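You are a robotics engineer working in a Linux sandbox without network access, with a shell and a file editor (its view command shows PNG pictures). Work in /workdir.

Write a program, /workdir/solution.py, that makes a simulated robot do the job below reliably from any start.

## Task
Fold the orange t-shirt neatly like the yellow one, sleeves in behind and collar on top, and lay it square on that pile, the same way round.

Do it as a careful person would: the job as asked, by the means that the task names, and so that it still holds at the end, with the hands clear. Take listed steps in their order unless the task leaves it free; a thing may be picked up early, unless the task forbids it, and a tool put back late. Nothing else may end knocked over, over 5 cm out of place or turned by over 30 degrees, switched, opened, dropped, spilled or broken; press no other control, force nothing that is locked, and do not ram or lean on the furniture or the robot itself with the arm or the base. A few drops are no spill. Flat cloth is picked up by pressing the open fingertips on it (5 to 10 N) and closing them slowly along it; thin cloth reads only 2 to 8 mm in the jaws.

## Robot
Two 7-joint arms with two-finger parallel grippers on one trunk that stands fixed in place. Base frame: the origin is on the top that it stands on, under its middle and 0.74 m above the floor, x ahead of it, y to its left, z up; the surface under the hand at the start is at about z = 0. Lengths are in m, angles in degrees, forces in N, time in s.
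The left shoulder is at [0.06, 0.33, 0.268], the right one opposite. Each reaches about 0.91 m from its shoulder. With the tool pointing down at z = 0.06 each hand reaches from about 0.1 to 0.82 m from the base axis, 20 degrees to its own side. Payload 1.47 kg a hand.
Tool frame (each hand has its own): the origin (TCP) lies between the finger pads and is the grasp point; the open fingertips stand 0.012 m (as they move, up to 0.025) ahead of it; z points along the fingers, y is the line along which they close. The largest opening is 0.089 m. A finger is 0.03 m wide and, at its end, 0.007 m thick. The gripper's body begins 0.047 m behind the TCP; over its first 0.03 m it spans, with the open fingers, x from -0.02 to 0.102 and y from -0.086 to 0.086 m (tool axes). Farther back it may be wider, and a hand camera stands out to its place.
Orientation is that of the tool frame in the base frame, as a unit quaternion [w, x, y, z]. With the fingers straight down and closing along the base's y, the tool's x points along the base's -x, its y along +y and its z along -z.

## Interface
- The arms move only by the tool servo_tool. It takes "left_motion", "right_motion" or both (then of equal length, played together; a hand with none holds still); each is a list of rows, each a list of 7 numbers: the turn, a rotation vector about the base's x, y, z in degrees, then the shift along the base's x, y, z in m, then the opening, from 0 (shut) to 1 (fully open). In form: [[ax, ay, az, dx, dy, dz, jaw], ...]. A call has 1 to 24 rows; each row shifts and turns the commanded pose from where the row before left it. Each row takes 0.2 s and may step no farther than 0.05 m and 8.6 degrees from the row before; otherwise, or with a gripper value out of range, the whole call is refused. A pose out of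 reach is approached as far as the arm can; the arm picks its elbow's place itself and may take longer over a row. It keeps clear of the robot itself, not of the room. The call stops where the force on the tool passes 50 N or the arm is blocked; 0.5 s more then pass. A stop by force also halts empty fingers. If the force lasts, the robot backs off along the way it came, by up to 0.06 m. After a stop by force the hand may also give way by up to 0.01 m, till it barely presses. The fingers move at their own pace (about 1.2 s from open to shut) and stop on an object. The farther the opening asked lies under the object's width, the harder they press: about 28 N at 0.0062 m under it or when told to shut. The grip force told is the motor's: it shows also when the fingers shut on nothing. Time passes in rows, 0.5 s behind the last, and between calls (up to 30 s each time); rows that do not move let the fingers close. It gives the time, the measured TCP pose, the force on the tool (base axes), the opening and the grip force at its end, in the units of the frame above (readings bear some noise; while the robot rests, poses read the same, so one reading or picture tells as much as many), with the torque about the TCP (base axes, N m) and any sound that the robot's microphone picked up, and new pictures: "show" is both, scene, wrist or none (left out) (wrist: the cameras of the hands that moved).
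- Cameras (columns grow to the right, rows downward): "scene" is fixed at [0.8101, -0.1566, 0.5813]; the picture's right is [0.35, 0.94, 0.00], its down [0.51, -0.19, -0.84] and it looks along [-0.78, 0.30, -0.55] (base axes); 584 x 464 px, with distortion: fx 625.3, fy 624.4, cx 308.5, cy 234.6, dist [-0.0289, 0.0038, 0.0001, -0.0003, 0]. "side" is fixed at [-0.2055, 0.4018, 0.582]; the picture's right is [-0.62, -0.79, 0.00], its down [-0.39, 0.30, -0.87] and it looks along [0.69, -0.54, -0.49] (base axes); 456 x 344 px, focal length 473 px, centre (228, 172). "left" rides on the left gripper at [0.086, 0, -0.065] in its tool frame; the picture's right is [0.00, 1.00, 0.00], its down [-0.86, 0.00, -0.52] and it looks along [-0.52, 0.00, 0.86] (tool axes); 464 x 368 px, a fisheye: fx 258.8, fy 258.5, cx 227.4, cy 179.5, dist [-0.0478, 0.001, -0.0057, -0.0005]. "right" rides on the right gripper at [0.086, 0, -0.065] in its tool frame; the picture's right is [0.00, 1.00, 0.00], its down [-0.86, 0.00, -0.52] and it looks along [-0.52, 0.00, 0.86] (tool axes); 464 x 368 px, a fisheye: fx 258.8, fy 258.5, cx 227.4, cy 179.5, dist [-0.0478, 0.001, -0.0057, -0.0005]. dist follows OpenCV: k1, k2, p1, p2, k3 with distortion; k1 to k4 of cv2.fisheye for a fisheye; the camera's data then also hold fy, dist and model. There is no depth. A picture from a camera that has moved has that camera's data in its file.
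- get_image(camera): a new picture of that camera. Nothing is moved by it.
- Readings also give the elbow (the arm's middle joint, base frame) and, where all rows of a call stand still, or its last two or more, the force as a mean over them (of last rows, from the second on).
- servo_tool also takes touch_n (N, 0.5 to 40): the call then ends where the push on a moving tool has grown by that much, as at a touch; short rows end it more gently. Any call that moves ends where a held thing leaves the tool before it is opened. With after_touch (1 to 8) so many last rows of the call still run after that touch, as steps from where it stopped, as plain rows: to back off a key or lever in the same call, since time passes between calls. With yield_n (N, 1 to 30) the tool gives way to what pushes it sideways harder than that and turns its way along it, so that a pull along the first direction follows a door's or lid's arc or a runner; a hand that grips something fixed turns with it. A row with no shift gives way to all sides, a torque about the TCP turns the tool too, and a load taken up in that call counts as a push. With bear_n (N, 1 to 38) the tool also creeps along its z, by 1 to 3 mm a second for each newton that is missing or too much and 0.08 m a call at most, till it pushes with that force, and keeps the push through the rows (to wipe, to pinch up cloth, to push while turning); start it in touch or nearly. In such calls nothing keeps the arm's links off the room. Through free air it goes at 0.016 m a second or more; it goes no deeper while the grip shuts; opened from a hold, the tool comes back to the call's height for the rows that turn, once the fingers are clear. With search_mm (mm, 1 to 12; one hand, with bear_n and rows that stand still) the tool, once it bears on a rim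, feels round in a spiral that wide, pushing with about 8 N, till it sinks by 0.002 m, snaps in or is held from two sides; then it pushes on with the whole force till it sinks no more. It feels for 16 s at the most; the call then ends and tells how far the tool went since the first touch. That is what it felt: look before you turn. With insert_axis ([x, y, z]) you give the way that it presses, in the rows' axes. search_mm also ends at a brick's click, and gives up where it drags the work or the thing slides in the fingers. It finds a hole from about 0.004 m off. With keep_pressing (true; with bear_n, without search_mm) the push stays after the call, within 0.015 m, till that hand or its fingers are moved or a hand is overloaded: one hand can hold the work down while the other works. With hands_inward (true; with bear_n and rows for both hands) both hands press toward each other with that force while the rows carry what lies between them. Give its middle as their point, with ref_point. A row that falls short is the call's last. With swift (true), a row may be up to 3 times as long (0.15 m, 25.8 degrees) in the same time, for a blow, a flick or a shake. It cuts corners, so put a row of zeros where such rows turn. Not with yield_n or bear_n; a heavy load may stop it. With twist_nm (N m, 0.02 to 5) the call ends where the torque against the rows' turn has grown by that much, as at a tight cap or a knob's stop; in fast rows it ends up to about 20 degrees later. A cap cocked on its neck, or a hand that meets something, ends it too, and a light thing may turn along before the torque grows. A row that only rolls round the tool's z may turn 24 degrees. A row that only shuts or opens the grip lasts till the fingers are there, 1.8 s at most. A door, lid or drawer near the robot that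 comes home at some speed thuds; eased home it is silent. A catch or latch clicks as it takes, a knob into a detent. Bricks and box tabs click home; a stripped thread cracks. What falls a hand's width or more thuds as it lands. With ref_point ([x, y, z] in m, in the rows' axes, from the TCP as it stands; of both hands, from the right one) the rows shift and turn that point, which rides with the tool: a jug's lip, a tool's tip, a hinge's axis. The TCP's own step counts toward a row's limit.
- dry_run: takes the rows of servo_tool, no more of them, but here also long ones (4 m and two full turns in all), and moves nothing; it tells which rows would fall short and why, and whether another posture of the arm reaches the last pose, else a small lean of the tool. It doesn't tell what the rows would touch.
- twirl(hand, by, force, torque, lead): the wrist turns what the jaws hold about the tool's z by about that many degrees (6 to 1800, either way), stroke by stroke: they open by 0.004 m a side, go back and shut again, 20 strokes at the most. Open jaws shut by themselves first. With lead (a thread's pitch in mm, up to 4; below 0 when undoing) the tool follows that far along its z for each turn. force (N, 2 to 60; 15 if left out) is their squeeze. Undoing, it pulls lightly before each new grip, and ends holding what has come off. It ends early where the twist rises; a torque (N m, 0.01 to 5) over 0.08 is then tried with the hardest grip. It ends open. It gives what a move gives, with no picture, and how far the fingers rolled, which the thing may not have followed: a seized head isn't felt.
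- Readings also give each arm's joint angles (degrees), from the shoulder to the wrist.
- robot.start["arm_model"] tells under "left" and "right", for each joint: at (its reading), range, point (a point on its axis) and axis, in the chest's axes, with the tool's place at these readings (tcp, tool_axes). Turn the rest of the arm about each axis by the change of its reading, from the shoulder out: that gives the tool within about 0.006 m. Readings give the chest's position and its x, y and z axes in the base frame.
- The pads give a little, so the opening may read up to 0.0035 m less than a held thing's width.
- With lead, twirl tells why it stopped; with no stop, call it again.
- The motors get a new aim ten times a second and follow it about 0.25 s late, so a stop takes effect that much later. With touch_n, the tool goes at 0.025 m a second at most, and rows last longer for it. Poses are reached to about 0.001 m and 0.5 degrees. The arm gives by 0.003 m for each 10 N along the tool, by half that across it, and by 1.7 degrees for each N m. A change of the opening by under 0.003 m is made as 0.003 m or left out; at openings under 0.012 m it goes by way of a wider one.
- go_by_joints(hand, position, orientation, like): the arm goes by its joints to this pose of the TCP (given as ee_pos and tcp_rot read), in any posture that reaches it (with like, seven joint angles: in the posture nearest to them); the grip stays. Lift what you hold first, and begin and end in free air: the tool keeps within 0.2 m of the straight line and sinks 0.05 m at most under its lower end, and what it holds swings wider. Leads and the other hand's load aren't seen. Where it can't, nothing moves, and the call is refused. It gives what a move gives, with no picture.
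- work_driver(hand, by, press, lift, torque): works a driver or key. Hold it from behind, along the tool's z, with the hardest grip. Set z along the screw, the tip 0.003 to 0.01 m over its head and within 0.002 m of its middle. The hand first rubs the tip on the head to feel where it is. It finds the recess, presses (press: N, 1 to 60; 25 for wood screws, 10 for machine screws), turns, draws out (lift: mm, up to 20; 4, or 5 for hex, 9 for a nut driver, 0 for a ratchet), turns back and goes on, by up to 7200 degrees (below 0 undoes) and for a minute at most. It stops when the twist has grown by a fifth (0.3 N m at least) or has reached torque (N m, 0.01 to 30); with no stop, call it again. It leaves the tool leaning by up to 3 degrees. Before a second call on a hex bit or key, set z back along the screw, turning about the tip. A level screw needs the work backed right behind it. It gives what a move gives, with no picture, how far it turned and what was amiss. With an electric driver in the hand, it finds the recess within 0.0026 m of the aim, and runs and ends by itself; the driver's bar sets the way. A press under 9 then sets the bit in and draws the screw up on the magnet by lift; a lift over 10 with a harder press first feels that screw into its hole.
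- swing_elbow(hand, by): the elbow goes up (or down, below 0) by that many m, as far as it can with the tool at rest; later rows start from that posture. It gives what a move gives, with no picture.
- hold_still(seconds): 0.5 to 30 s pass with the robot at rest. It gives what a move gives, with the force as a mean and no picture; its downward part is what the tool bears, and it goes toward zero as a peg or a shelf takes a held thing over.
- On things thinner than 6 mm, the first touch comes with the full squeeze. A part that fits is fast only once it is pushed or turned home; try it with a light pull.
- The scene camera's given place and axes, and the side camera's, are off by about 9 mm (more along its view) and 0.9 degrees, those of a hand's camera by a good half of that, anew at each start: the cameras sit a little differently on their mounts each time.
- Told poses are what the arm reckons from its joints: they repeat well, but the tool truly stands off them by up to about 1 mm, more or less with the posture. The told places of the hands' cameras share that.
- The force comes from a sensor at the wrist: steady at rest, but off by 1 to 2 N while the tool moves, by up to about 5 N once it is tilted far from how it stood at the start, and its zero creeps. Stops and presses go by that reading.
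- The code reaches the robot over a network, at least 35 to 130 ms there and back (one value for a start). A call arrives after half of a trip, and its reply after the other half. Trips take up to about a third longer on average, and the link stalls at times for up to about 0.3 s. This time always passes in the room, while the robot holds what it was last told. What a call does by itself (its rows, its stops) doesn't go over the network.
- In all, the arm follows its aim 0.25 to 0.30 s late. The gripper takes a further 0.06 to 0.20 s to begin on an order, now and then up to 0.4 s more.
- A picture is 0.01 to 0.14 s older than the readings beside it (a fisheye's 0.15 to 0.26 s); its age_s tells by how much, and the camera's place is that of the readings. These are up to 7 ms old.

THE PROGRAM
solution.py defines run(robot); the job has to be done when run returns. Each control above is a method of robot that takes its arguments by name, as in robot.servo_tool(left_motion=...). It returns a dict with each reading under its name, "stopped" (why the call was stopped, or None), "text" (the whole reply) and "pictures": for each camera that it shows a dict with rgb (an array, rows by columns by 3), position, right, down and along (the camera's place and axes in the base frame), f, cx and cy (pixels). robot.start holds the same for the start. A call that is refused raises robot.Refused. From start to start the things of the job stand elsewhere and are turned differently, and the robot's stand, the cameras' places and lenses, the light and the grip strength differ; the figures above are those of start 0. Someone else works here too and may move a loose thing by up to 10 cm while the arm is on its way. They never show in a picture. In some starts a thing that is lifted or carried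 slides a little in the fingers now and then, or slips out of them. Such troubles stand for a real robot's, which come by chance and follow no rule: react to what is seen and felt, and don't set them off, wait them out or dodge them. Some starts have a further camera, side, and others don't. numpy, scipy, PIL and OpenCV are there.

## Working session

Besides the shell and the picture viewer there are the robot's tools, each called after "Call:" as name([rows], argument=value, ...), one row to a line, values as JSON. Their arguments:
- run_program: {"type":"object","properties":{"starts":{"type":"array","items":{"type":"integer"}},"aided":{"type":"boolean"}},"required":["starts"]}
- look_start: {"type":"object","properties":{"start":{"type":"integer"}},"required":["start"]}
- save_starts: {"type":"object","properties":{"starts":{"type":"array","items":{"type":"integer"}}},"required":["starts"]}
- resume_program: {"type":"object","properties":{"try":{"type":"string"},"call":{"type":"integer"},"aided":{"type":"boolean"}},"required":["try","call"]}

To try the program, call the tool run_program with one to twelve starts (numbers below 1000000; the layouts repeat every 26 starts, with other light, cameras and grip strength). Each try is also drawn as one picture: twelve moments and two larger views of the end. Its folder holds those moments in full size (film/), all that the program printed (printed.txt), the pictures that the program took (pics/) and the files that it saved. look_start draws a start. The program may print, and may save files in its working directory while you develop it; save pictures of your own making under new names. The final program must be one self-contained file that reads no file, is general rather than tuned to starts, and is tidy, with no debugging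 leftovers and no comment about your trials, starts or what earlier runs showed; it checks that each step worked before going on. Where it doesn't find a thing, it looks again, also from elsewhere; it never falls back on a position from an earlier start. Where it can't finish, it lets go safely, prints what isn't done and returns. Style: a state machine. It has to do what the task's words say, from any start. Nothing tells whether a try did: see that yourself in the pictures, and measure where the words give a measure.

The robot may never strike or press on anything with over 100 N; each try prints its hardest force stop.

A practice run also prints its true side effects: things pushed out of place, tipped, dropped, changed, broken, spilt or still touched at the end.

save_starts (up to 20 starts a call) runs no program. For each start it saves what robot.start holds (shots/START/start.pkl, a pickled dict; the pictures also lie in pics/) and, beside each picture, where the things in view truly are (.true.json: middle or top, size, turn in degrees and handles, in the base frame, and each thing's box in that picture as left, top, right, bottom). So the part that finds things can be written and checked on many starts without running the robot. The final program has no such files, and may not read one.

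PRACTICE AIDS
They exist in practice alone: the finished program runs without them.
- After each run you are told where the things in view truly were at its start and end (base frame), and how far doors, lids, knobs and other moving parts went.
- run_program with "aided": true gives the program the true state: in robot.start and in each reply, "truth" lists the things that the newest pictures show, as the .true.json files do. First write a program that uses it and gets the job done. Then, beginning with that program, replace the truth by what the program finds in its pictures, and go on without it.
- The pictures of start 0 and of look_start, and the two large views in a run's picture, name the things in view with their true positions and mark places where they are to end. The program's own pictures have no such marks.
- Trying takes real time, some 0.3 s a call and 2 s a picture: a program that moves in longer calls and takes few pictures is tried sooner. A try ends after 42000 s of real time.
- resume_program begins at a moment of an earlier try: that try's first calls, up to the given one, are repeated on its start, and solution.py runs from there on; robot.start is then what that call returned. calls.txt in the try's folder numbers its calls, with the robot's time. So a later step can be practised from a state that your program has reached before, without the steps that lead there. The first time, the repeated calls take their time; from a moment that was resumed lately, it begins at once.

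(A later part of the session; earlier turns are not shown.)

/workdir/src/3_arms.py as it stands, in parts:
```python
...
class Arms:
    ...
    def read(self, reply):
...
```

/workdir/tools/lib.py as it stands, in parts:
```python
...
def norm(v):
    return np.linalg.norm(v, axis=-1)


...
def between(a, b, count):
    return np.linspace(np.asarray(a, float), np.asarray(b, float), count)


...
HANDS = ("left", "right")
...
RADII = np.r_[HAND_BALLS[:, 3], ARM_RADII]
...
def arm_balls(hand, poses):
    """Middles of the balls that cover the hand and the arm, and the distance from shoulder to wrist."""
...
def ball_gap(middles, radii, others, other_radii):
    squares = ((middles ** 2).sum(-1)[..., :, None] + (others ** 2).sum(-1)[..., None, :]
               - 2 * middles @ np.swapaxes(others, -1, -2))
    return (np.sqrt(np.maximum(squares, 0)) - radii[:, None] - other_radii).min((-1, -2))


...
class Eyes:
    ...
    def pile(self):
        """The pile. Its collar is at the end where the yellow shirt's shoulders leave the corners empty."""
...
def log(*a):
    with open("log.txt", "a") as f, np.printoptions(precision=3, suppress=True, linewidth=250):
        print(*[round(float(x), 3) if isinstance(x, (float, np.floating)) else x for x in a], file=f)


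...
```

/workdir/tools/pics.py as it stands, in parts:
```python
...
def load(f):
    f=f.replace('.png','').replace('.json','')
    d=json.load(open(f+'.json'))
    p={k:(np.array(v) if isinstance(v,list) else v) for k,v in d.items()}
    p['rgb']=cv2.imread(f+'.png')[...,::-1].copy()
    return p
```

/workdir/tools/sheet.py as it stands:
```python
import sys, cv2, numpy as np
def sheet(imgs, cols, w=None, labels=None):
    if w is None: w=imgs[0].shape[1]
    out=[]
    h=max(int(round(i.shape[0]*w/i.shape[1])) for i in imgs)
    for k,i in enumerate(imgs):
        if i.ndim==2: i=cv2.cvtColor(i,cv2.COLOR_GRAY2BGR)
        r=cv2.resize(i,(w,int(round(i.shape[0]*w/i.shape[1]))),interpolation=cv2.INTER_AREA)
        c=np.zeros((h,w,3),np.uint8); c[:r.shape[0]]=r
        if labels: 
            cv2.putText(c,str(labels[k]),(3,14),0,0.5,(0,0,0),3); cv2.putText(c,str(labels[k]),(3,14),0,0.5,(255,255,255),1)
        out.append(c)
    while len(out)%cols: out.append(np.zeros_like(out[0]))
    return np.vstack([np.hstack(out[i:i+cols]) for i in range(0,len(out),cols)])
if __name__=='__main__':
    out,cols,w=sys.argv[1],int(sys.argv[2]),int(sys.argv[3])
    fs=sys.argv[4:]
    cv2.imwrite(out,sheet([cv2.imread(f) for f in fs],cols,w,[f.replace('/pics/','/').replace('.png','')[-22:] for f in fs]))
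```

Call:
run_program(starts=[0,2,3,6,7,8,9,10,13,16,17,23])

```text
start 0: the program ran to its end; ended at 505 s after 267 calls; force stops 0; side effects: none; picture: runs/016_start0/film.png
truly, at the start (base frame, m): orange t-shirt middle [0.342, 0.033, 0.026], its own corners (two of the hem, then the upper outer ends) [[0.361, 0.034, 0.001], [0.306, 0.072, 0.001], [0.271, 0.095, 0.005], [0.433, -0.006, 0.001]], the middle of its top edge [0.293, 0.137, 0.001], 24% lying open; folded yellow t-shirt middle [0.396, -0.349, 0.031], turned -71.0 degrees; folded white t-shirt middle [0.405, -0.339, 0.01], turned -74.0 degrees; wringer leaflet middle [0.751, 0.01, 0.133], turned 90.0 degrees
truly, at the end (base frame, m): orange t-shirt middle [0.438, 0.027, 0.008], its own corners (two of the hem, then the upper outer ends) [[0.432, 0.249, 0.002], [0.357, 0.129, 0.002], [0.537, -0.165, 0.001], [0.259, 0.039, 0.001]], the middle of its top edge [0.436, -0.132, 0.002], 63% lying open; folded yellow t-shirt middle [0.396, -0.349, 0.031], turned -71.0 degrees; folded white t-shirt middle [0.405, -0.339, 0.01], turned -74.0 degrees

start 2: the program ran to its end; ended at 547 s after 276 calls; force stops 0; side effects: none; picture: runs/016_start2/film.png
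truly, at the start (base frame, m): orange t-shirt middle [0.265, -0.059, 0.026], its own corners (two of the hem, then the upper outer ends) [[0.281, -0.071, 0.001], [0.264, -0.006, 0.001], [0.253, 0.035, 0.005], [0.308, -0.148, 0.001]], the middle of its top edge [0.297, 0.051, 0.001], 24% lying open; folded yellow t-shirt middle [0.285, -0.428, 0.031], turned -85.0 degrees; folded white t-shirt middle [0.297, -0.42, 0.01], turned -88.0 degrees; wringer leaflet middle [0.701, -0.09, 0.133], turned 90.0 degrees
truly, at the end (base frame, m): orange t-shirt middle [0.328, -0.035, 0.016], its own corners (two of the hem, then the upper outer ends) [[0.098, -0.106, 0.013], [0.334, 0.086, 0.021], [0.445, -0.215, 0.009], [0.314, 0.162, 0.002]], the middle of its top edge [0.333, -0.063, 0.03], 33% lying open; folded yellow t-shirt middle [0.285, -0.428, 0.031], turned -85.0 degrees; folded white t-shirt middle [0.297, -0.42, 0.01], turned -88.0 degrees

start 3: the program ran to its end; ended at 507 s after 263 calls; force stops 0; side effects: none; picture: runs/016_start3/film.png
truly, at the start (base frame, m): orange t-shirt middle [0.299, 0.054, 0.026], its own corners (two of the hem, then the upper outer ends) [[0.318, 0.05, 0.001], [0.276, 0.102, 0.001], [0.249, 0.135, 0.005], [0.375, -0.009, 0.001]], the middle of its top edge [0.283, 0.168, 0.001], 24% lying open; folded yellow t-shirt middle [0.29, -0.279, 0.031], turned -80.0 degrees; folded white t-shirt middle [0.3, -0.267, 0.01], turned -82.0 degrees; wringer leaflet middle [0.701, 0.01, 0.133], turned 90.0 degrees
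truly, at the end (base frame, m): orange t-shirt middle [0.326, 0.052, 0.011], its own corners (two of the hem, then the upper outer ends) [[0.085, -0.022, 0.009], [0.326, 0.173, 0.01], [0.479, -0.149, 0.001], [0.268, 0.261, 0.008]], the middle of its top edge [0.47, 0.09, 0.002], 50% lying open; folded yellow t-shirt middle [0.29, -0.279, 0.031], turned -80.0 degrees

start 6: the program ran to its end; ended at 546 s after 268 calls; force stops 0; side effects: none; picture: runs/016_start6/film.png
truly, at the start (base frame, m): orange t-shirt middle [0.37, 0.028, 0.026], its own corners (two of the hem, then the upper outer ends) [[0.387, 0.02, 0.001], [0.358, 0.081, 0.001], [0.34, 0.119, 0.005], [0.429, -0.051, 0.001]], the middle of its top edge [0.38, 0.143, 0.001], 24% lying open; folded yellow t-shirt middle [0.257, -0.198, 0.031], turned -93.0 degrees; folded white t-shirt middle [0.267, -0.197, 0.01], turned -95.0 degrees
truly, at the end (base frame, m): orange t-shirt middle [0.305, 0.078, 0.007], its own corners (two of the hem, then the upper outer ends) [[0.488, -0.135, 0.009], [0.384, 0.142, 0.025], [0.049, 0.104, 0.005], [0.499, 0.183, 0.002]], the middle of its top edge [0.239, 0.217, 0.002], 59% lying open

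start 7: the program ran to its end; ended at 69 s after 44 calls; force stops 0; side effects: none; picture: runs/016_start7/film.png
truly, at the start (base frame, m): orange t-shirt middle [0.204, 0.036, 0.026], its own corners (two of the hem, then the upper outer ends) [[0.185, 0.04, 0.001], [0.226, -0.012, 0.001], [0.253, -0.045, 0.005], [0.129, 0.1, 0.001]], the middle of its top edge [0.219, -0.078, 0.001], 24% lying open; folded yellow t-shirt middle [0.384, 0.343, 0.031], turned 123.0 degrees; folded white t-shirt middle [0.379, 0.338, 0.01], turned 120.0 degrees
truly, at the end (base frame, m): orange t-shirt middle [0.393, -0.055, 0.01], its own corners (two of the hem, then the upper outer ends) [[0.194, 0.07, 0.002], [0.453, 0.17, 0.012], [0.476, -0.062, 0.001], [0.266, -0.157, 0.001]], the middle of its top edge [0.504, -0.167, 0.002], 64% lying open

start 8: the program ran to its end; ended at 451 s after 232 calls; force stops 0; side effects: none; picture: runs/016_start8/film.png
truly, at the start (base frame, m): orange t-shirt middle [0.215, -0.137, 0.026], its own corners (two of the hem, then the upper outer ends) [[0.232, -0.144, 0.001], [0.2, -0.086, 0.001], [0.179, -0.049, 0.005], [0.279, -0.213, 0.001]], the middle of its top edge [0.218, -0.022, 0.001], 24% lying open; wringer leaflet middle [0.701, -0.19, 0.133], turned 90.0 degrees; folded yellow t-shirt middle [0.354, -0.469, 0.031], turned -77.0 degrees; folded white t-shirt middle [0.364, -0.457, 0.01], turned -79.0 degrees
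truly, at the end (base frame, m): orange t-shirt middle [0.315, -0.103, 0.016], its own corners (two of the hem, then the upper outer ends) [[0.496, -0.285, 0.005], [0.425, -0.005, 0.003], [0.126, -0.142, 0.015], [0.269, -0.05, 0.007]], the middle of its top edge [0.183, -0.023, 0.008], 34% lying open; folded yellow t-shirt middle [0.354, -0.469, 0.031], turned -77.0 degrees; folded white t-shirt middle [0.364, -0.457, 0.01], turned -79.0 degrees

start 9: the program ran to its end; ended at 389 s after 234 calls; force stops 4, the hardest at 62 N; side effects: none; picture: runs/016_start9/film.png
truly, at the start (base frame, m): orange t-shirt middle [0.235, -0.003, 0.026], its own corners (two of the hem, then the upper outer ends) [[0.249, -0.016, 0.001], [0.241, 0.051, 0.001], [0.235, 0.092, 0.005], [0.266, -0.096, 0.001]], the middle of its top edge [0.281, 0.103, 0.001], 24% lying open; folded yellow t-shirt middle [0.396, -0.289, 0.031], turned -90.0 degrees; folded white t-shirt middle [0.406, -0.286, 0.01], turned -93.0 degrees; wringer leaflet middle [0.751, -0.04, 0.133], turned 90.0 degrees
truly, at the end (base frame, m): orange t-shirt middle [0.293, 0.023, 0.007], its own corners (two of the hem, then the upper outer ends) [[0.545, -0.014, 0.002], [0.401, 0.262, 0.012], [0.073, 0.178, 0.002], [0.321, -0.201, 0.047]], the middle of its top edge [0.248, 0.004, 0.002], 76% lying open; folded yellow t-shirt middle [0.391, -0.297, 0.031], turned -83.0 degrees

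start 10: the program ran to its end; ended at 539 s after 274 calls; force stops 0; side effects: none; picture: runs/016_start10/film.png
truly, at the start (base frame, m): orange t-shirt middle [0.289, 0.163, 0.026], its own corners (two of the hem, then the upper outer ends) [[0.308, 0.165, 0.001], [0.254, 0.203, 0.001], [0.219, 0.227, 0.005], [0.38, 0.123, 0.001]], the middle of its top edge [0.242, 0.268, 0.001], 24% lying open; wringer leaflet middle [0.701, 0.11, 0.133], turned 90.0 degrees; folded yellow t-shirt middle [0.26, -0.164, 0.031], turned -59.0 degrees; folded white t-shirt middle [0.266, -0.159, 0.01], turned -62.0 degrees
truly, at the end (base frame, m): orange t-shirt middle [0.34, 0.134, 0.023], its own corners (two of the hem, then the upper outer ends) [[0.35, 0.21, 0.004], [0.174, 0.053, 0.015], [0.321, 0.294, 0.006], [0.409, -0.021, 0.024]], the middle of its top edge [0.348, 0.162, 0.034], 24% lying open

start 13: the program ran to its end; ended at 410 s after 232 calls; force stops 0; side effects: none; picture: runs/016_start13/film.png
truly, at the start (base frame, m): orange t-shirt middle [0.199, -0.074, 0.026], its own corners (two of the hem, then the upper outer ends) [[0.183, -0.063, 0.001], [0.202, -0.127, 0.001], [0.215, -0.167, 0.005], [0.153, 0.014, 0.001]], the middle of its top edge [0.171, -0.185, 0.001], 24% lying open; folded yellow t-shirt middle [0.371, 0.132, 0.031], turned 82.0 degrees; folded white t-shirt middle [0.361, 0.135, 0.01], turned 80.0 degrees
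truly, at the end (base frame, m): orange t-shirt middle [0.309, -0.194, 0.013], its own corners (two of the hem, then the upper outer ends) [[0.298, -0.294, 0.007], [0.161, -0.048, 0.017], [0.189, -0.358, 0.002], [0.417, -0.043, 0.009]], the middle of its top edge [0.433, -0.281, 0.002], 48% lying open

start 16: the program ran to its end; ended at 84 s after 70 calls; force stops 0; side effects: none; picture: runs/016_start16/film.png
truly, at the start (base frame, m): orange t-shirt middle [0.176, 0.129, 0.026], its own corners (two of the hem, then the upper outer ends) [[0.157, 0.133, 0.001], [0.199, 0.081, 0.001], [0.225, 0.048, 0.005], [0.1, 0.193, 0.001]], the middle of its top edge [0.192, 0.015, 0.001], 24% lying open; folded yellow t-shirt middle [0.327, 0.442, 0.031], turned 81.0 degrees; folded white t-shirt middle [0.317, 0.445, 0.01], turned 78.0 degrees
truly, at the end (base frame, m): orange t-shirt middle [0.359, -0.08, 0.01], its own corners (two of the hem, then the upper outer ends) [[0.201, 0.07, 0.01], [0.482, 0.128, 0.009], [0.457, -0.121, 0.001], [0.197, -0.151, 0.001]], the middle of its top edge [0.435, -0.219, 0.002], 65% lying open

start 17: the program ran to its end; ended at 575 s after 279 calls; force stops 0; side effects: none; picture: runs/016_start17/film.png
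truly, at the start (base frame, m): orange t-shirt middle [0.227, 0.125, 0.026], its own corners (two of the hem, then the upper outer ends) [[0.242, 0.113, 0.001], [0.225, 0.178, 0.001], [0.213, 0.219, 0.005], [0.271, 0.036, 0.001]], the middle of its top edge [0.257, 0.236, 0.001], 24% lying open; folded yellow t-shirt middle [0.245, -0.146, 0.031], turned -69.0 degrees; folded white t-shirt middle [0.254, -0.137, 0.01], turned -72.0 degrees; wringer leaflet middle [0.701, 0.11, 0.133], turned 90.0 degrees
truly, at the end (base frame, m): orange t-shirt middle [0.349, 0.142, 0.015], its own corners (two of the hem, then the upper outer ends) [[0.122, 0.059, 0.006], [0.363, 0.268, 0.032], [0.501, -0.034, 0.014], [0.308, 0.34, 0.003]], the middle of its top edge [0.374, 0.143, 0.002], 36% lying open

start 23: the program ran to its end; ended at 524 s after 264 calls; force stops 0; side effects: none; picture: runs/016_start23/film.png
truly, at the start (base frame, m): orange t-shirt middle [0.348, 0.063, 0.026], its own corners (two of the hem, then the upper outer ends) [[0.367, 0.06, 0.001], [0.322, 0.109, 0.001], [0.293, 0.14, 0.005], [0.428, 0.005, 0.001]], the middle of its top edge [0.324, 0.175, 0.001], 24% lying open; folded yellow t-shirt middle [0.293, -0.345, 0.031], turned -120.0 degrees; folded white t-shirt middle [0.302, -0.342, 0.01], turned -122.0 degrees
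truly, at the end (base frame, m): orange t-shirt middle [0.408, -0.047, 0.007], its own corners (two of the hem, then the upper outer ends) [[0.429, -0.329, 0.016], [0.307, -0.061, 0.016], [0.559, 0.173, 0.003], [0.212, -0.119, 0.001]], the middle of its top edge [0.344, 0.102, 0.002], 60% lying open; folded yellow t-shirt middle [0.292, -0.347, 0.031], turned -123.0 degrees; folded white t-shirt middle [0.3, -0.344, 0.01], turned -123.0 degrees
```

```bash
cd /workdir; cat > tools/looks.py <<'E'
"""looks.py RUN [pattern] [size] [starts...]: one row per start"""
import sys,glob,cv2,numpy as np,re
sys.path.insert(0,'/workdir/tools')
from sheet import sheet
run=sys.argv[1]; pat=sys.argv[2] if len(sys.argv)>2 else 'look'; w=int(sys.argv[3]) if len(sys.argv)>3 else 120
ds=sorted(glob.glob(f'/workdir/runs/{run}_start*'),key=lambda d:int(d.split('start')[1]))
if len(sys.argv)>4: ds=[d for d in ds if d.split('start')[1] in sys.argv[4:]]
rows=[[f for f in sorted(glob.glob(d+'/k*.png'),key=lambda f:int(re.search(r'/k(\d+)_',f)[1])) if re.search(pat,f.split('/')[-1])] for d in ds]
n=min(max(len(r) for r in rows),1560//w); ims=[];L=[]
flat=max(len(r) for r in rows)*2<=1560//w
for d,r in zip(ds,rows):
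    r=r[:n]
    for i in range(len(r) if flat else n):
        ims.append(cv2.resize(cv2.imread(r[i]),(300,300)) if i<len(r) else np.zeros((300,300,3),np.uint8)); L.append(d.split('start')[1]+':'+r[i].split('/')[-1][1:].split('_')[0] if i<len(r) else '')
cv2.imwrite('/workdir/view/a.png',sheet(ims,(1560//w)//n*n if flat else n,w,L))
E
python tools/looks.py 016 look 118; for k in 0 2 3 6 7 8 9 10 13 16 17 23; do echo "$k: $(grep -h '^hang\|SETBACK' runs/016_start$k/log.txt | awk '{printf "%s ", ($1=="hang")?$2:"!"$3$4$5}')"; done; grep -h "^trims\|^pile" runs/016_start{0,7}/log.txt | head -8
```

```text
0: None shoulders None None None None None None None None None None 
2: None None None None None None !handfellshort None None None None None None 
3: None None None None None None !armscannotmake !armscannotmake None None None None 
6: None None None None None None None None None None None None 
7: None !handfellshort !handfellshort !freewayfor !freewayfor !freewayfor !freewayfor !freewayfor !freewayfor !freewayfor !freewayfor !freewayfor !freewayfor !freewayfor !freewayfor !freewayfor 
8: None !clothslippedfrom None None None None None None !armscannotmake !armscannotmake !armscannotmake !armscannotmake !armscannotmake 
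9: None None None None None None !inrow14 None !inrow5 !armscannotmake None !inrow3 !armscannotmake None !inrow3 !armscannotmake 
10: None None None None None None None None None None None None 
13: None !handfellshort None !handfellshort None !handfellshort None !handfellshort None !handfellshort None !handfellshort None shoulders shoulders !armscannotmake shoulders None 
16: None !inrow1 !inrow1 !inrow1 !inrow1 !inrow1 !inrow1 !inrow1 !inrow1 !inrow1 !inrow1 !inrow1 !inrow1 !inrow1 !inrow1 !inrow1 
17: None None None None None None None None None None None None 
23: None None None None None None None None None None None None 
trims [0.513 0.278 0.528 0.165]
pile [ 0.392 -0.349] -161.325 0.177 0.209 z 0.035 ends [944 985] fill 0.992 [0.003 0.003 0.01  0.004]
pile [ 0.392 -0.35 ] -161.38 0.176 0.21 z 0.035 ends [947 983] fill 0.992 [0.002 0.003 0.009 0.004]
pile [ 0.392 -0.35 ] -161.214 0.175 0.208 z 0.04 ends [935 976] fill 0.992 [0.002 0.003 0.01  0.004]
pile [ 0.392 -0.35 ] -161.619 0.177 0.209 z 0.035 ends [957 992] fill 0.994 [0.003 0.003 0.009 0.005]
pile [ 0.393 -0.351] -161.331 0.175 0.208 z 0.04 ends [944 979] fill 0.994 [0.003 0.003 0.008 0.005]
pile [ 0.392 -0.35 ] -160.909 0.175 0.208 z 0.04 ends [938 967] fill 0.99 [0.003 0.003 0.009 0.004]
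pile [ 0.392 -0.35 ] -161.218 0.177 0.209 z 0.035 ends [948 983] fill 0.993 [0.003 0.003 0.01  0.003]
```

View /workdir/view/a.png

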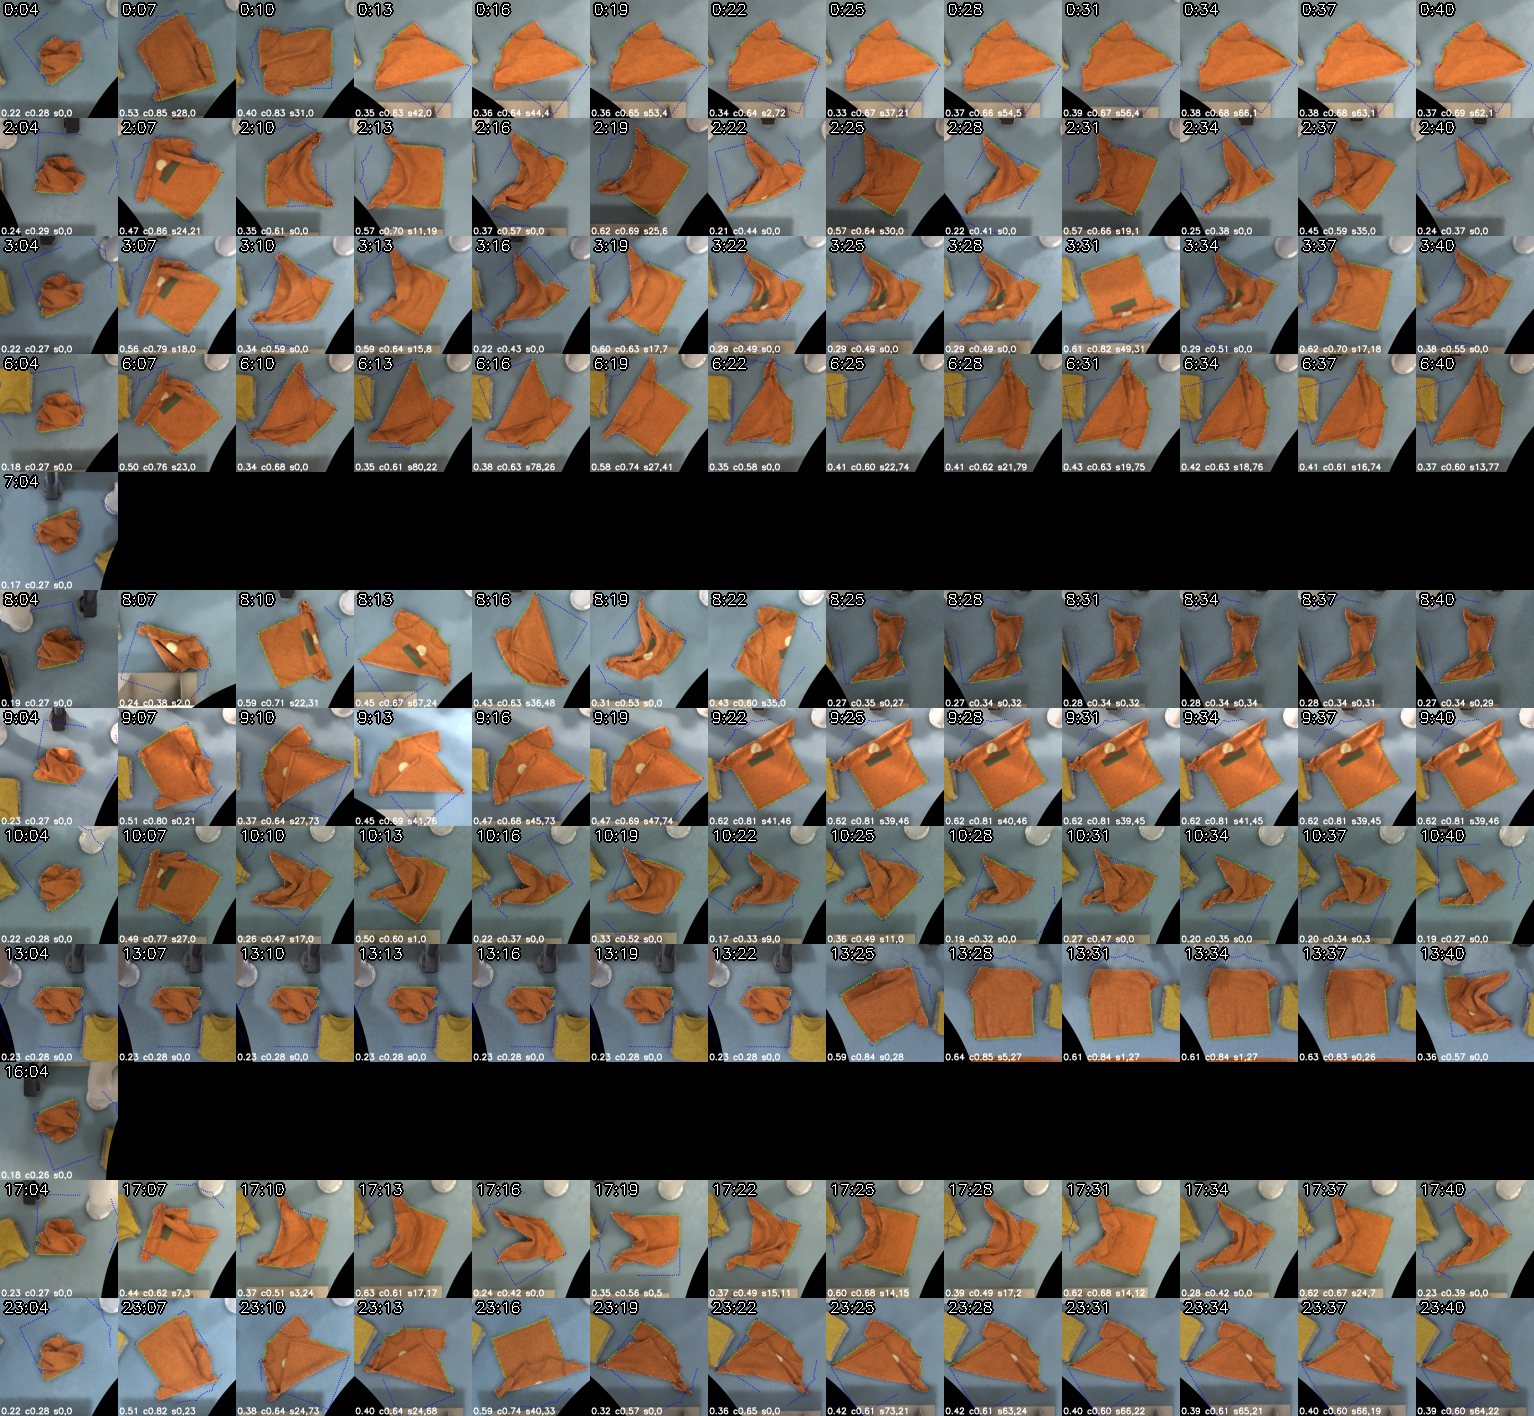

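```bash
cd /workdir; python - <<'E'
import sys,glob,cv2,json
sys.path.insert(0,'tools')
from sheet import sheet
ims=[];L=[]
for k in (0,2,3,6,7,8,9,10,13,16,17,23):
    f=sorted(glob.glob(f'runs/016_start{k}/k*pile.png'))[0]
    ims.append(cv2.resize(cv2.imread(f)[65:235,65:235],(255,255),interpolation=cv2.INTER_CUBIC));L.append(k)
    T={}
    for g in glob.glob(f'shots/{k}/pics/*.true.json'):
        for t in json.load(open(g))['things']: T[t['name']]=t
    y=T['folded yellow t-shirt']
    ls=open(f'runs/016_start{k}/log.txt').read().splitlines()
    print(k,y['centre'][:2],y['yaw']+90,[l for l in ls if l.startswith('pile')][0][4:80],[l for l in ls if l.startswith('trims')][0])
cv2.imwrite('view/a.png',sheet(ims,6,255,L))
E
grep -B7 -m1 SETBACK runs/016_start7/log.txt | cut -c1-260;  grep -A6 -m1 SETBACK runs/016_start7/log.txt | cut -c1-260; grep -B5 -m1 SETBACK runs/016_start13/log.txt | cut -c1-260; grep -B5 -A3 -m1 SETBACK runs/016_start16/log.txt | cut -c1-460
```

```text
0 [0.396, -0.349] 19.0  [ 0.392 -0.349] -161.325 0.177 0.209 z 0.035 ends [944 985] fill 0.992 [0.0 trims [0.513 0.278 0.528 0.165]
2 [0.285, -0.428] 5.0  [ 0.283 -0.43 ] -174.818 0.17 0.199 z 0.04 ends [915 949] fill 0.991 [0.003 trims [ 0.199 -0.102  0.832 -0.064]
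3 [0.29, -0.279] 10.0  [ 0.285 -0.281] -169.127 0.176 0.209 z 0.025 ends [953 975] fill 0.993 [0.0 trims [-0.015 -0.409  0.829 -0.947]
6 [0.257, -0.198] -3.0  [ 0.249 -0.2  ] 178.671 0.177 0.21 z 0.045 ends [932 976] fill 0.987 [0.002 trims [ 0.048 -0.781  0.546 -0.998]
7 [0.384, 0.343] 213.0  [0.389 0.347] 34.225 0.18 0.213 z 0.025 ends [988 958] fill 0.994 [0.002 0. trims [ 0.185 -0.507  0.173 -0.043]
8 [0.354, -0.469] 13.0  [ 0.348 -0.47 ] -165.706 0.177 0.21 z 0.025 ends [932 980] fill 0.99 [0.003 trims [-0.307  0.152  0.127 -0.458]
9 [0.396, -0.289] 0.0  [ 0.391 -0.291] -179.795 0.174 0.204 z 0.035 ends [933 984] fill 0.992 [0.0 trims [ 0.271 -0.021 -0.78  -0.011]
10 [0.26, -0.164] 31.0  [ 0.256 -0.165] -147.989 0.177 0.212 z 0.02 ends [949 982] fill 0.996 [0.00 trims [ 0.485  0.713 -0.11  -0.476]
13 [0.371, 0.132] 172.0  [0.375 0.131] -8.146 0.175 0.208 z 0.035 ends [969 937] fill 0.989 [0.003 0 trims [ 0.747  0.359 -0.069 -0.016]
16 [0.327, 0.442] 171.0  [0.33 0.44] -9.255 0.181 0.214 z 0.02 ends [1016  967] fill 0.992 [0.002 0. trims [ 0.652 -0.586  0.556 -0.172]
17 [0.245, -0.146] 21.0  [ 0.241 -0.15 ] -158.583 0.176 0.21 z 0.035 ends [938 976] fill 0.992 [0.00 trims [0.327 0.045 0.519 0.128]
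23 [0.293, -0.345] -30.0  [ 0.288 -0.341] 151.515 0.173 0.205 z 0.03 ends [935 970] fill 0.996 [0.003 trims [ 0.944 -0.581 -0.276  0.001]
taut 0.143
  mv t=58  | l [233, -179, 42, 0, 0, 20] f[2, 0, 1] w5.9 e[12, 10, 45] j[78, 41, -5, 88, -2, 70, -106] | r [516, -178, 43, 360, 0, 20] f[-1, 0, 0] w4.4 e[21, -38, 52] j[-32, 26, 45, 131, 5, 27, -176]
  mv t=59  | l [233, -179, 41, 0, 0, 20] f[0, 0, 0] w31.1 e[11, 10, 45] j[78, 41, -5, 88, -2, 70, -106] | r [517, -179, 43, 360, 0, 20] f[1, 0, 0] w31.4 e[21, -38, 52] j[-32, 26, 44, 131, 5, 27, -176]
  mv t=62  | l [234, -208, 111, 0, 0, 20] f[0, 0, 0] w31.1 e[21, 12, 43] j[46, 51, 45, 73, -35, 90, -88] | r [517, -209, 112, 360, 0, 20] f[1, 0, 0] w31.4 e[17, -40, 54] j[-55, 19, 64, 130, 4, 39, -175]
STATE inspect 61.7
  mv t=63  swift | l [233, -209, 132, 0, 0, 19] f[0, 0, 0] w88.8 e[20, 13, 44] j[46, 48, 46, 73, -34, 91, -88] SHORT 763 | r [517, -208, 113, 360, 0, 20] f[1, 0, 0] w88.8 e[17, -40, 54] j[-55, 19, 64, 130, 4, 39, -175] SHORT 274
  mv t=67  swift | l [254, -253, 146, -9, 5, 18] f[0, 0, 1] w88.8 e[5, 5, 38] j[101, 62, -58, 54, 36, 97, -132] SHORT 561 | r [433, -210, 246, 295, 15, 15] f[1, -1, 0] w88.8 e[-1, -44, 54] j[-134, 34, 150, 148, -10, 43, -92] SHORT 274
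SETBACK a hand fell short
SETBACK a hand fell short
STATE inspect 67.2
  mv t=68  swift | l [254, -253, 181, -9, 6, 15] f[0, 0, 0] w88.8 e[4, 7, 40] j[104, 57, -60, 58, 34, 94, -133] SHORT 788 | r [433, -210, 245, 295, 15, 15] f[1, -1, 0] w88.8 e[-1, -44, 54] j[-134, 34, 150, 148, -10, 43, -92] SHORT 274
  mv t=69  swift | l [257, -258, 183, -10, 6, 15] f[0, 0, 0] w88.8 e[5, 6, 40] j[102, 58, -59, 55, 34, 95, -133] SHORT 543 | r [433, -210, 246, 295, 15, 15] f[1, -1, 0] w88.8 e[-1, -44, 54] j[-134, 34, 150, 148, -10, 43, -92] SHORT 274
SETBACK a hand fell short
STATE inspect 69.0
SETBACK no free way for the hands
STATE spread 35.6
choose [[28.9, 1.1]]
hang None pick [ 0.139  0.034  0.2   -0.196] start [ 0.381 -0.408  0.4   15.     0.125] end [ 0.287 -0.06   0.04  15.     0.125] (0, 1)
  mv t=40  swift | l [138, 36, 92, 101, 2, -11] f[0, 0, 0] w35.5 e[-4, 38, 54] j[44, -30, 40, 168, 40, 29, -31] | r [199, -196, 90, 279, 0, 2] f[0, 0, 0] w35.5 e[-13, -42, 48] j[30, -55, 19, 181, 21, 54, -71]
  mv t=40  | l [138, 35, 72, 99, 2, -10] f[0, 0, 0] w35.5 e[-2, 36, 55] j[42, -23, 41, 168, 39, 24, -34] SHORT 41 | r [200, -196, 85, 279, 0, 2] f[0, 0, 0] w35.5 e[-13, -41, 48] j[28, -54, 23, 181, 26, 53, -73] SHORT 54
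SETBACK a hand fell short
  mv t=59  | l [179, -155, 41, 165, -3, 5] f[1, 0, 0] w6.1 e[22, 19, 48] j[30, 37, 50, 114, -34, 51, 84] | r [446, -229, 41, 165, 2, 8] f[-2, 0, 0] w4.4 e[13, -24, 54] j[-102, -16, 118, 144, 43, 32, -6]
  mv t=61  | l [178, -156, 41, 165, -3, 4] f[0, 0, 0] w31.3 e[22, 20, 48] j[30, 37, 50, 115, -34, 50, 84] | r [447, -229, 41, 165, 2, 8] f[0, 0, 0] w31.3 e[13, -24, 54] j[-102, -16, 118, 144, 43, 32, -6]
  mv t=62  | l [171, -183, 101, 165, -3, 5] f[0, 0, 0] w31.3 e[20, 19, 49] j[31, 34, 53, 107, -29, 60, 82] | r [440, -258, 111, 165, 2, 8] f[0, 0, 0] w31.3 e[7, -22, 54] j[-67, -23, 75, 144, 42, 48, -9]
STATE inspect 62.5
  mv t=63 stopped in row 1 (left hand): the arm was blocked (arm near the other arm); the commanded pose is now the measured one swift | l [171, -183, 101, 165, -3, 5] f[0, 0, 0] w57.1 e[20, 19, 49] j[31, 34, 53, 107, -29, 60, 82] SHORT 556 | r [440, -258, 111, 165, 2, 8] f[0, 0, 0] w50.3 e[7, -22, 54] j[-68, -23, 75, 144, 42, 48, -9] SHORT 408
SETBACK stopped in row 1 (left hand): the arm was blocked (arm near the other arm); the commanded pose is now the measured one
  mv t=64 stopped in row 1 (left hand): the arm was blocked (arm near the other arm); the commanded pose is now the measured one | l [171, -183, 101, 165, -3, 5] f[0, 0, 0] w88.7 e[20, 19, 49] j[31, 34, 53, 107, -29, 60, 82] SHORT 39 | r [440, -258, 111, 165, 2, 8] f[0, 0, 0] w88.7 e[7, -22, 54] j[-67, -23, 75, 144, 42, 48, -9] SHORT 29
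STATE inspect 63.9
  mv t=65 stopped in row 1 (left hand): the arm was blocked (arm near the other arm); the commanded pose is now the measured one swift | l [171, -183, 101, 165, -3, 5] f[0, 0, 0] w88.7 e[20, 19, 49] j[31, 34, 53, 107, -29, 60, 82] SHORT 556 | r [440, -258, 111, 165, 2, 8] f[0, 0, 0] w88.7 e[7, -22, 54] j[-67, -23, 75, 144, 42, 48, -9] SHORT 408
```

View /workdir/view/a.png

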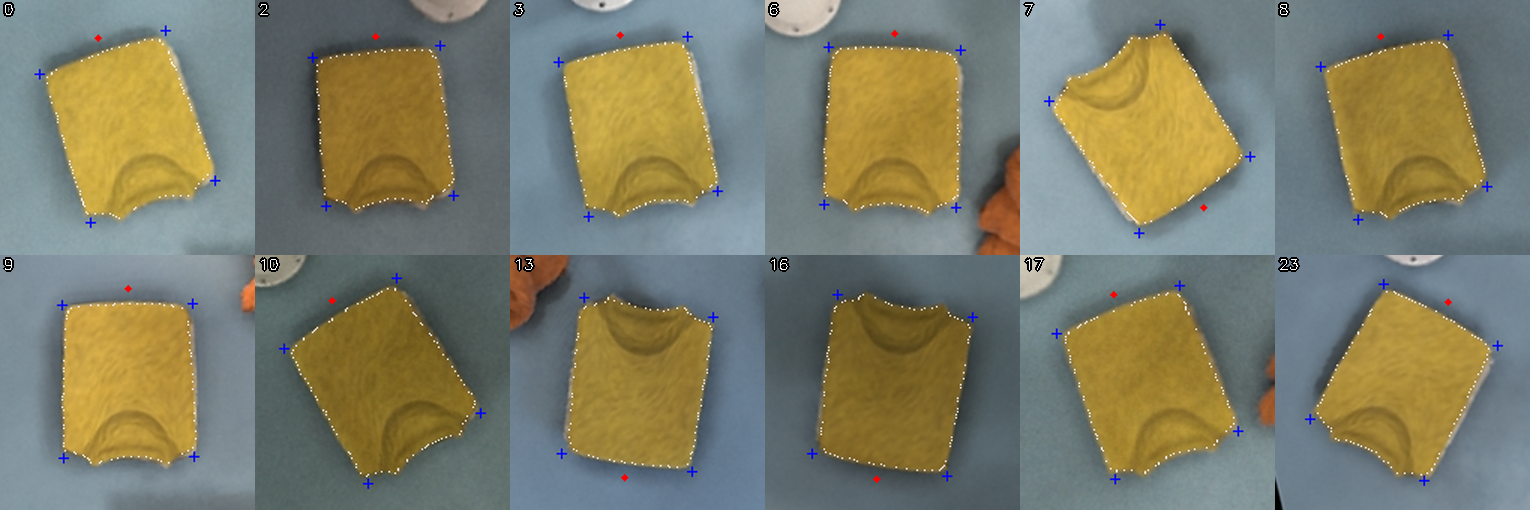

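```bash
cd /workdir; grep -h "^dry" runs/016_start*/log.txt | cut -c1-260 | sort | uniq -c | sort -rn | head -12; grep -h "elbow up" runs/016_start*/log.txt | wc -l; for k in 2 9; do echo == $k; grep -B1 "SETBACK.*\(short\|row\)" runs/016_start$k/log.txt | grep mv | cut -c1-330; done; grep -B4 "SETBACK.*slipped" runs/016_start8/log.txt | cut -c1-200; grep -h "^choose" runs/016_start{3,8}/log.txt | cut -c1-150 | tail -22
```

```text
      4 dry left hand would fall short: row 20 (row 20: the arm would meet the other arm; short by 0.013 m and 0.0 degrees; another posture of the arm reaches the last pose)
      1 dry right hand would fall short: row 23 (row 23: the arm would meet the robot's body; short by 0.015 m and 2.0 degrees; no clear posture reaches the last pose from here)
      1 dry right hand would fall short: row 20 (row 20: the arm would meet the other arm; short by 0.024 m and 1.0 degrees; another posture of the arm reaches the last pose)
24
== 2
  mv t=272  swift | l [114, -124, 199, 164, -9, 5] f[1, 2, -2] w87.6 e[11, 26, 55] j[17, 10, 66, 116, -1, 66, 67] SHORT 472 | r [444, -217, 277, 164, 9, 5] f[0, 0, -1] w88.8 e[-2, -21, 53] j[-42, -36, 47, 132, 33, 67, 5] SHORT 252
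== 9
  mv t=245 stopped in row 14 (right hand): the force on the tool passed its limit at 62 N (the readings are from after the stop); the commanded pose is now the measured one | l [89, 170, 42, 120, 3, 7] f[1, 0, -1] w4.4 e[18, 50, 48] j[115, -51, -51, 181, -51, 58, 56] | r [324, -209, 61, 300, -1, -2] f[-2, -1, 7] w4.8 e[3, -31, 5
  mv t=272 stopped in row 5 (right hand): the force on the tool passed its limit at 50 N (the readings are from after the stop); the commanded pose is now the measured one | l [390, 239, 56, 80, 0, -1] f[1, 0, 0] w35.6 e[9, 33, 56] j[45, -5, -30, 155, -4, 29, -83] SHORT 26 | r [320, -215, 63, 96, 0, -1] f[0, 0, 5] w33.2 e[-4, -2
  mv t=311 stopped in row 3 (right hand): the force on the tool passed its limit at 53 N (the readings are from after the stop); the commanded pose is now the measured one | l [388, 240, 58, 81, 0, 0] f[0, 0, 0] w36.3 e[9, 33, 56] j[42, -5, -27, 155, -4, 30, -81] SHORT 28 | r [320, -210, 63, 87, 1, 0] f[-1, 1, 2] w36.1 e[-1, -25
  mv t=352 stopped in row 3 (right hand): the force on the tool passed its limit at 58 N (the readings are from after the stop); the commanded pose is now the measured one | l [388, 239, 64, 81, 0, 0] f[0, 0, -1] w35.2 e[8, 34, 56] j[38, -7, -24, 155, -5, 31, -79] SHORT 34 | r [322, -215, 66, 83, 0, -1] f[1, 0, 1] w35.2 e[0, -28
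taut 0.154
  mv t=63  | l [146, -100, 40, 150, -4, 3] f[0, 0, 0] w0.0 e[-4, 18, 51] j[-43, -31, 119, 129, 43, 47, 16] | r [410, -254, 41, 150, 2, 7] f[0, 0, 0] w4.5 e[11, -32, 56] j[-12, 0, 23, 154, 15, 23, 27]
  mv t=65  | l [146, -100, 40, 150, -4, 3] f[0, 0, 0] w30.7 e[-4, 18, 51] j[-43, -31, 119, 129, 43, 47, 16] | r [410, -254, 41, 150, 2, 7] f[0, 0, 0] w31.4 e[11, -32, 56] j[-12, 0, 23, 154, 15, 23, 27
  mv t=66  | l [131, -126, 110, 150, -4, 3] f[0, 0, 0] w30.7 e[-3, 21, 52] j[-35, -26, 110, 123, 34, 56, 25] | r [395, -280, 111, 150, 2, 7] f[0, 0, 0] w31.4 e[3, -30, 56] j[-13, -17, 19, 155, 19, 40,
SETBACK the cloth slipped from the fingers
choose [[27.2, 0.8]]
choose [[37.0, 0.7]]
choose [[26.8, 0.7]]
choose [[29.5, 1.3], [28.5, 177.7], [26.6, 102.1], [26.7, 108.8]]
choose [[28.0, 120.6]]
choose [[27.9, 119.5], [25.8, 113.3], [28.0, 200.9], [28.0, 200.8]]
choose [[27.0, 0.7], [25.6, 0.9]]
choose [[500.4, 1.1], [39.4, 0.9]]
choose [[27.4, 0.8]]
choose [[27.9, 0.8]]
choose [[24.7, 0.2]]
choose [[26.7, 1.2]]
choose [[36.3, 0.6], [34.5, 0.3]]
choose [[27.2, 0.9]]
choose [[28.2, 0.5], [25.4, 0.5]]
choose [[25.1, 1.0]]
choose [[24.6, 103.6], [27.3, 0.9], [24.9, 0.4]]
choose [[24.7, 1.2]]
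choose [[24.6, 1.2]]
choose [[24.6, 1.2]]
choose [[24.6, 1.2]]
choose [[24.6, 1.2]]
```

```bash
cd /workdir; python - <<'E'
import pickle,numpy as np
st=pickle.load(open('shots/0/start.pkl','rb'))
m=st['arm_model']
np.set_printoptions(precision=4,suppress=True)
for h in m:
    if h not in('left','right'): print(h,m[h]); continue
    print(h, {k:v for k,v in m[h].items() if k!='joints'} if isinstance(m[h],dict) else '')
    for j in (m[h]['joints'] if isinstance(m[h],dict) else m[h]): print('  ',j)
E
```

```text
left {'at': [60.98, -36.37, -23.79, 124.14, -13.91, 89.84, -138.58], 'range': [[-175.0, 175.0], [-116.0, 118.0], [-175.0, 175.0], [-3.0, 181.0], [-175.0, 175.0], [-95.0, 178.0], [-175.0, 175.0]], 'point': [[0.06, 0.33, 0.0], [0.06, 0.33, 0.0], [-0.0243, 0.4819, 0.236], [0.013, 0.4584, 0.2644], [0.2821, 0.2453, 0.3387], [0.2821, 0.2453, 0.3387], [0.3391, 0.1951, 0.2417]], 'axis': [[0.0, 0.0, -1.0], [0.8744, 0.4851, 0.0], [0.2877, -0.5186, -0.8052], [0.6425, 0.728, -0.2392], [-0.7493, 0.6623, 0.0028], [0.6623, 0.7493, 0.0012], [-0.0008, -0.0009, 1.0]], 'slides': [False, False, False, False, False, False, False], 'tcp': [0.3392, 0.1952, 0.0919], 'tool_axes': [[-1.0, 0.001, -0.0008], [0.001, 1.0, 0.0009], [0.0008, 0.0009, -1.0]]}Traceback (most recent call last):
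  File "<stdin>", line 8, in <module>
KeyError: 'joints'
```

```bash
cd /workdir; cat > /tmp/fk.py <<'E'
import sys; sys.path.insert(0,'/workdir/tools')
from lib import *
import pickle,glob,re
np.set_printoptions(precision=3,suppress=True,linewidth=200)
M=pickle.load(open('/workdir/shots/0/start.pkl','rb'))['arm_model']
def fk(h,q):
    m=M[HANDS[h]]; P=np.array(m['point']+[m['tcp']],float); A=np.array(m['axis'],float)
    for i in range(7):
        R=Rotation.from_rotvec(A[i]*(q[i]-m['at'][i]),degrees=True)
        P[i+1:]=P[i]+R.apply(P[i+1:]-P[i]); A[i+1:]=R.apply(A[i+1:]) if i<6 else A[i+1:]
    return P[[1,3,4,6,7]]+[0,0,.268]
def pts(P): return np.concatenate([between(a,b,12) for a,b in zip(P,P[1:])])
names=['up','fore','wr','hand']
if __name__=='__main__':
  rows=[]
  for f in glob.glob('/workdir/runs/016_start*/log.txt'):
    cur={}
    for l in open(f):
        if not l.startswith('  mv'): continue
        for h,p,j in re.findall(r'\| ([lr]) (\[[^]]*\]).*?j(\[[^]]*\])',l): cur[h]=(np.array(eval(p),float),eval(j))
        if len(cur)<2: continue
        a,b=fk(0,cur['l'][1]),fk(1,cur['r'][1])
        D=norm(pts(a)[:,None]-pts(b)); D[-12:,-12:]=9; i,k=np.unravel_index(D.argmin(),D.shape)
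        poses=np.array([cur['l'][0],cur['r'][0]]); poses[:,:3]/=1000
        B=[arm_balls(h,poses[h][None]) for h in (0,1)]
        post=[norm(pts(x)[:,:2]-[-.01,0]).min() for x in (a,b)]
        rows.append((D.min(),names[i//12],names[k//12],'SHORT' in l and 'touch' not in l,f.split('start')[1][:2],l[5:10],round(float(ball_gap(B[0][0],RADII,B[1][0],RADII)[0]),3),np.round(post,2),[round(float(norm(x[1]-y[0][0,-2])),2) for x,y in zip((a,b),B)],np.round([norm(x[2]-x[0]) for x in (a,b)],2),np.round([y[1][0] for y in B],2)))
  rows.sort(key=lambda r:r[0]); seen=set()
  for r in rows[:150]:
    key=(r[4],round(r[0],2),r[3])
    if key not in seen and (r[3] or len(seen)<22): print(round(r[0],3),*r[1:])
    seen.add(key)
  print('post',sorted((min(r[7]),r[3]) for r in rows)[:8])
  e=np.array([r[8] for r in rows]); print('elbow err pct',np.percentile(e,[50,80,95,99]))
  print('span',sorted((min(r[9]),min(r[10]),r[3]) for r in rows)[:40:3])
E
python /tmp/fk.py
```

```text
0.089 wr fore True 7/ t=69  -0.078 [0.08 0.34] [0.08, 0.1] [0.62 0.3 ] [0.62 0.31]
0.103 fore fore True 7/ t=67  -0.056 [0.08 0.34] [0.08, 0.1] [0.63 0.3 ] [0.62 0.31]
0.147 fore fore False 16 t=62  0.032 [0.21 0.23] [0.11, 0.11] [0.48 0.32] [0.48 0.31]
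0.147 fore fore True 16 t=64  0.032 [0.21 0.23] [0.11, 0.11] [0.48 0.32] [0.48 0.31]
0.156 wr fore True 2/ t=272 0.056 [0.15 0.21] [0.04, 0.15] [0.45 0.38] [0.45 0.37]
0.156 wr fore True 7/ t=63  -0.024 [0.22 0.34] [0.09, 0.08] [0.59 0.39] [0.58 0.39]
0.159 fore fore False 7/ t=62  -0.012 [0.23 0.34] [0.09, 0.07] [0.59 0.39] [0.58 0.39]
0.159 wr hand False 16 t=41  0.032 [0.2  0.14] [0.07, 0.14] [0.18 0.32] [0.18 0.3 ]
0.166 fore fore False 0/ t=106 0.019 [0.34 0.23] [0.0, 0.11] [0.38 0.53] [0.38 0.52]
0.169 wr wr False 13 t=258 0.045 [0.19 0.32] [0.03, 0.03] [0.37 0.13] [0.37 0.13]
0.17 wr up False 2/ t=187 0.052 [0.16 0.34] [0.05, 0.0] [0.46 0.32] [0.46 0.32]
0.173 wr up False 8/ t=347 0.051 [0.13 0.34] [0.0, 0.01] [0.46 0.33] [0.46 0.33]
0.175 fore fore False 16 t=59  0.052 [0.22 0.27] [0.12, 0.08] [0.46 0.32] [0.45 0.31]
0.179 wr wr False 13 t=260 0.051 [0.21 0.33] [0.06, 0.25] [0.36 0.13] [0.36 0.11]
0.181 wr hand False 17 t=50  0.052 [0.29 0.28] [0.03, 0.07] [0.19 0.33] [0.19 0.32]
0.181 fore fore False 16 t=61  0.055 [0.21 0.27] [0.12, 0.08] [0.45 0.32] [0.44 0.31]
0.184 wr hand False 10 t=42  0.058 [0.31 0.3 ] [0.03, 0.05] [0.18 0.49] [0.18 0.49]
0.184 fore up False 7/ t=58  0.02 [0.15 0.34] [0.01, 0.07] [0.55 0.38] [0.55 0.39]
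0.185 wr wr False 13 t=212 0.045 [0.16 0.21] [0.14, 0.02] [0.4  0.18] [0.38 0.17]
0.187 wr fore False 2/ t=270 0.053 [0.17 0.25] [0.08, 0.09] [0.42 0.3 ] [0.42 0.29]
0.187 wr wr False 7/ t=51  0.054 [0.33 0.29] [0.13, 0.02] [0.45 0.61] [0.45 0.61]
0.19 wr wr False 0/ t=96  0.028 [0.29 0.25] [0.02, 0.1] [0.61 0.45] [0.61 0.44]
post [(np.float64(0.05), False), (np.float64(0.05), False), (np.float64(0.05), False), (np.float64(0.05), False), (np.float64(0.05), False), (np.float64(0.05), False), (np.float64(0.05), False), (np.float64(0.05), False)]
elbow err pct [0.06 0.12 0.23 0.32]
span [(np.float64(0.13), np.float64(0.11), False), (np.float64(0.13), np.float64(0.11), False), (np.float64(0.13), np.float64(0.11), False), (np.float64(0.13), np.float64(0.12), True), (np.float64(0.13), np.float64(0.13), False), (np.float64(0.13), np.float64(0.13), True), (np.float64(0.13), np.float64(0.14), False), (np.float64(0.14), np.float64(0.11), False), (np.float64(0.14), np.float64(0.11), False), (np.float64(0.14), np.float64(0.13), False), (np.float64(0.14), np.float64(0.13), False), (np.float64(0.15), np.float64(0.13), False), (np.float64(0.16), np.float64(0.15), False), (np.float64(0.16), np.float64(0.16), False)]
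```

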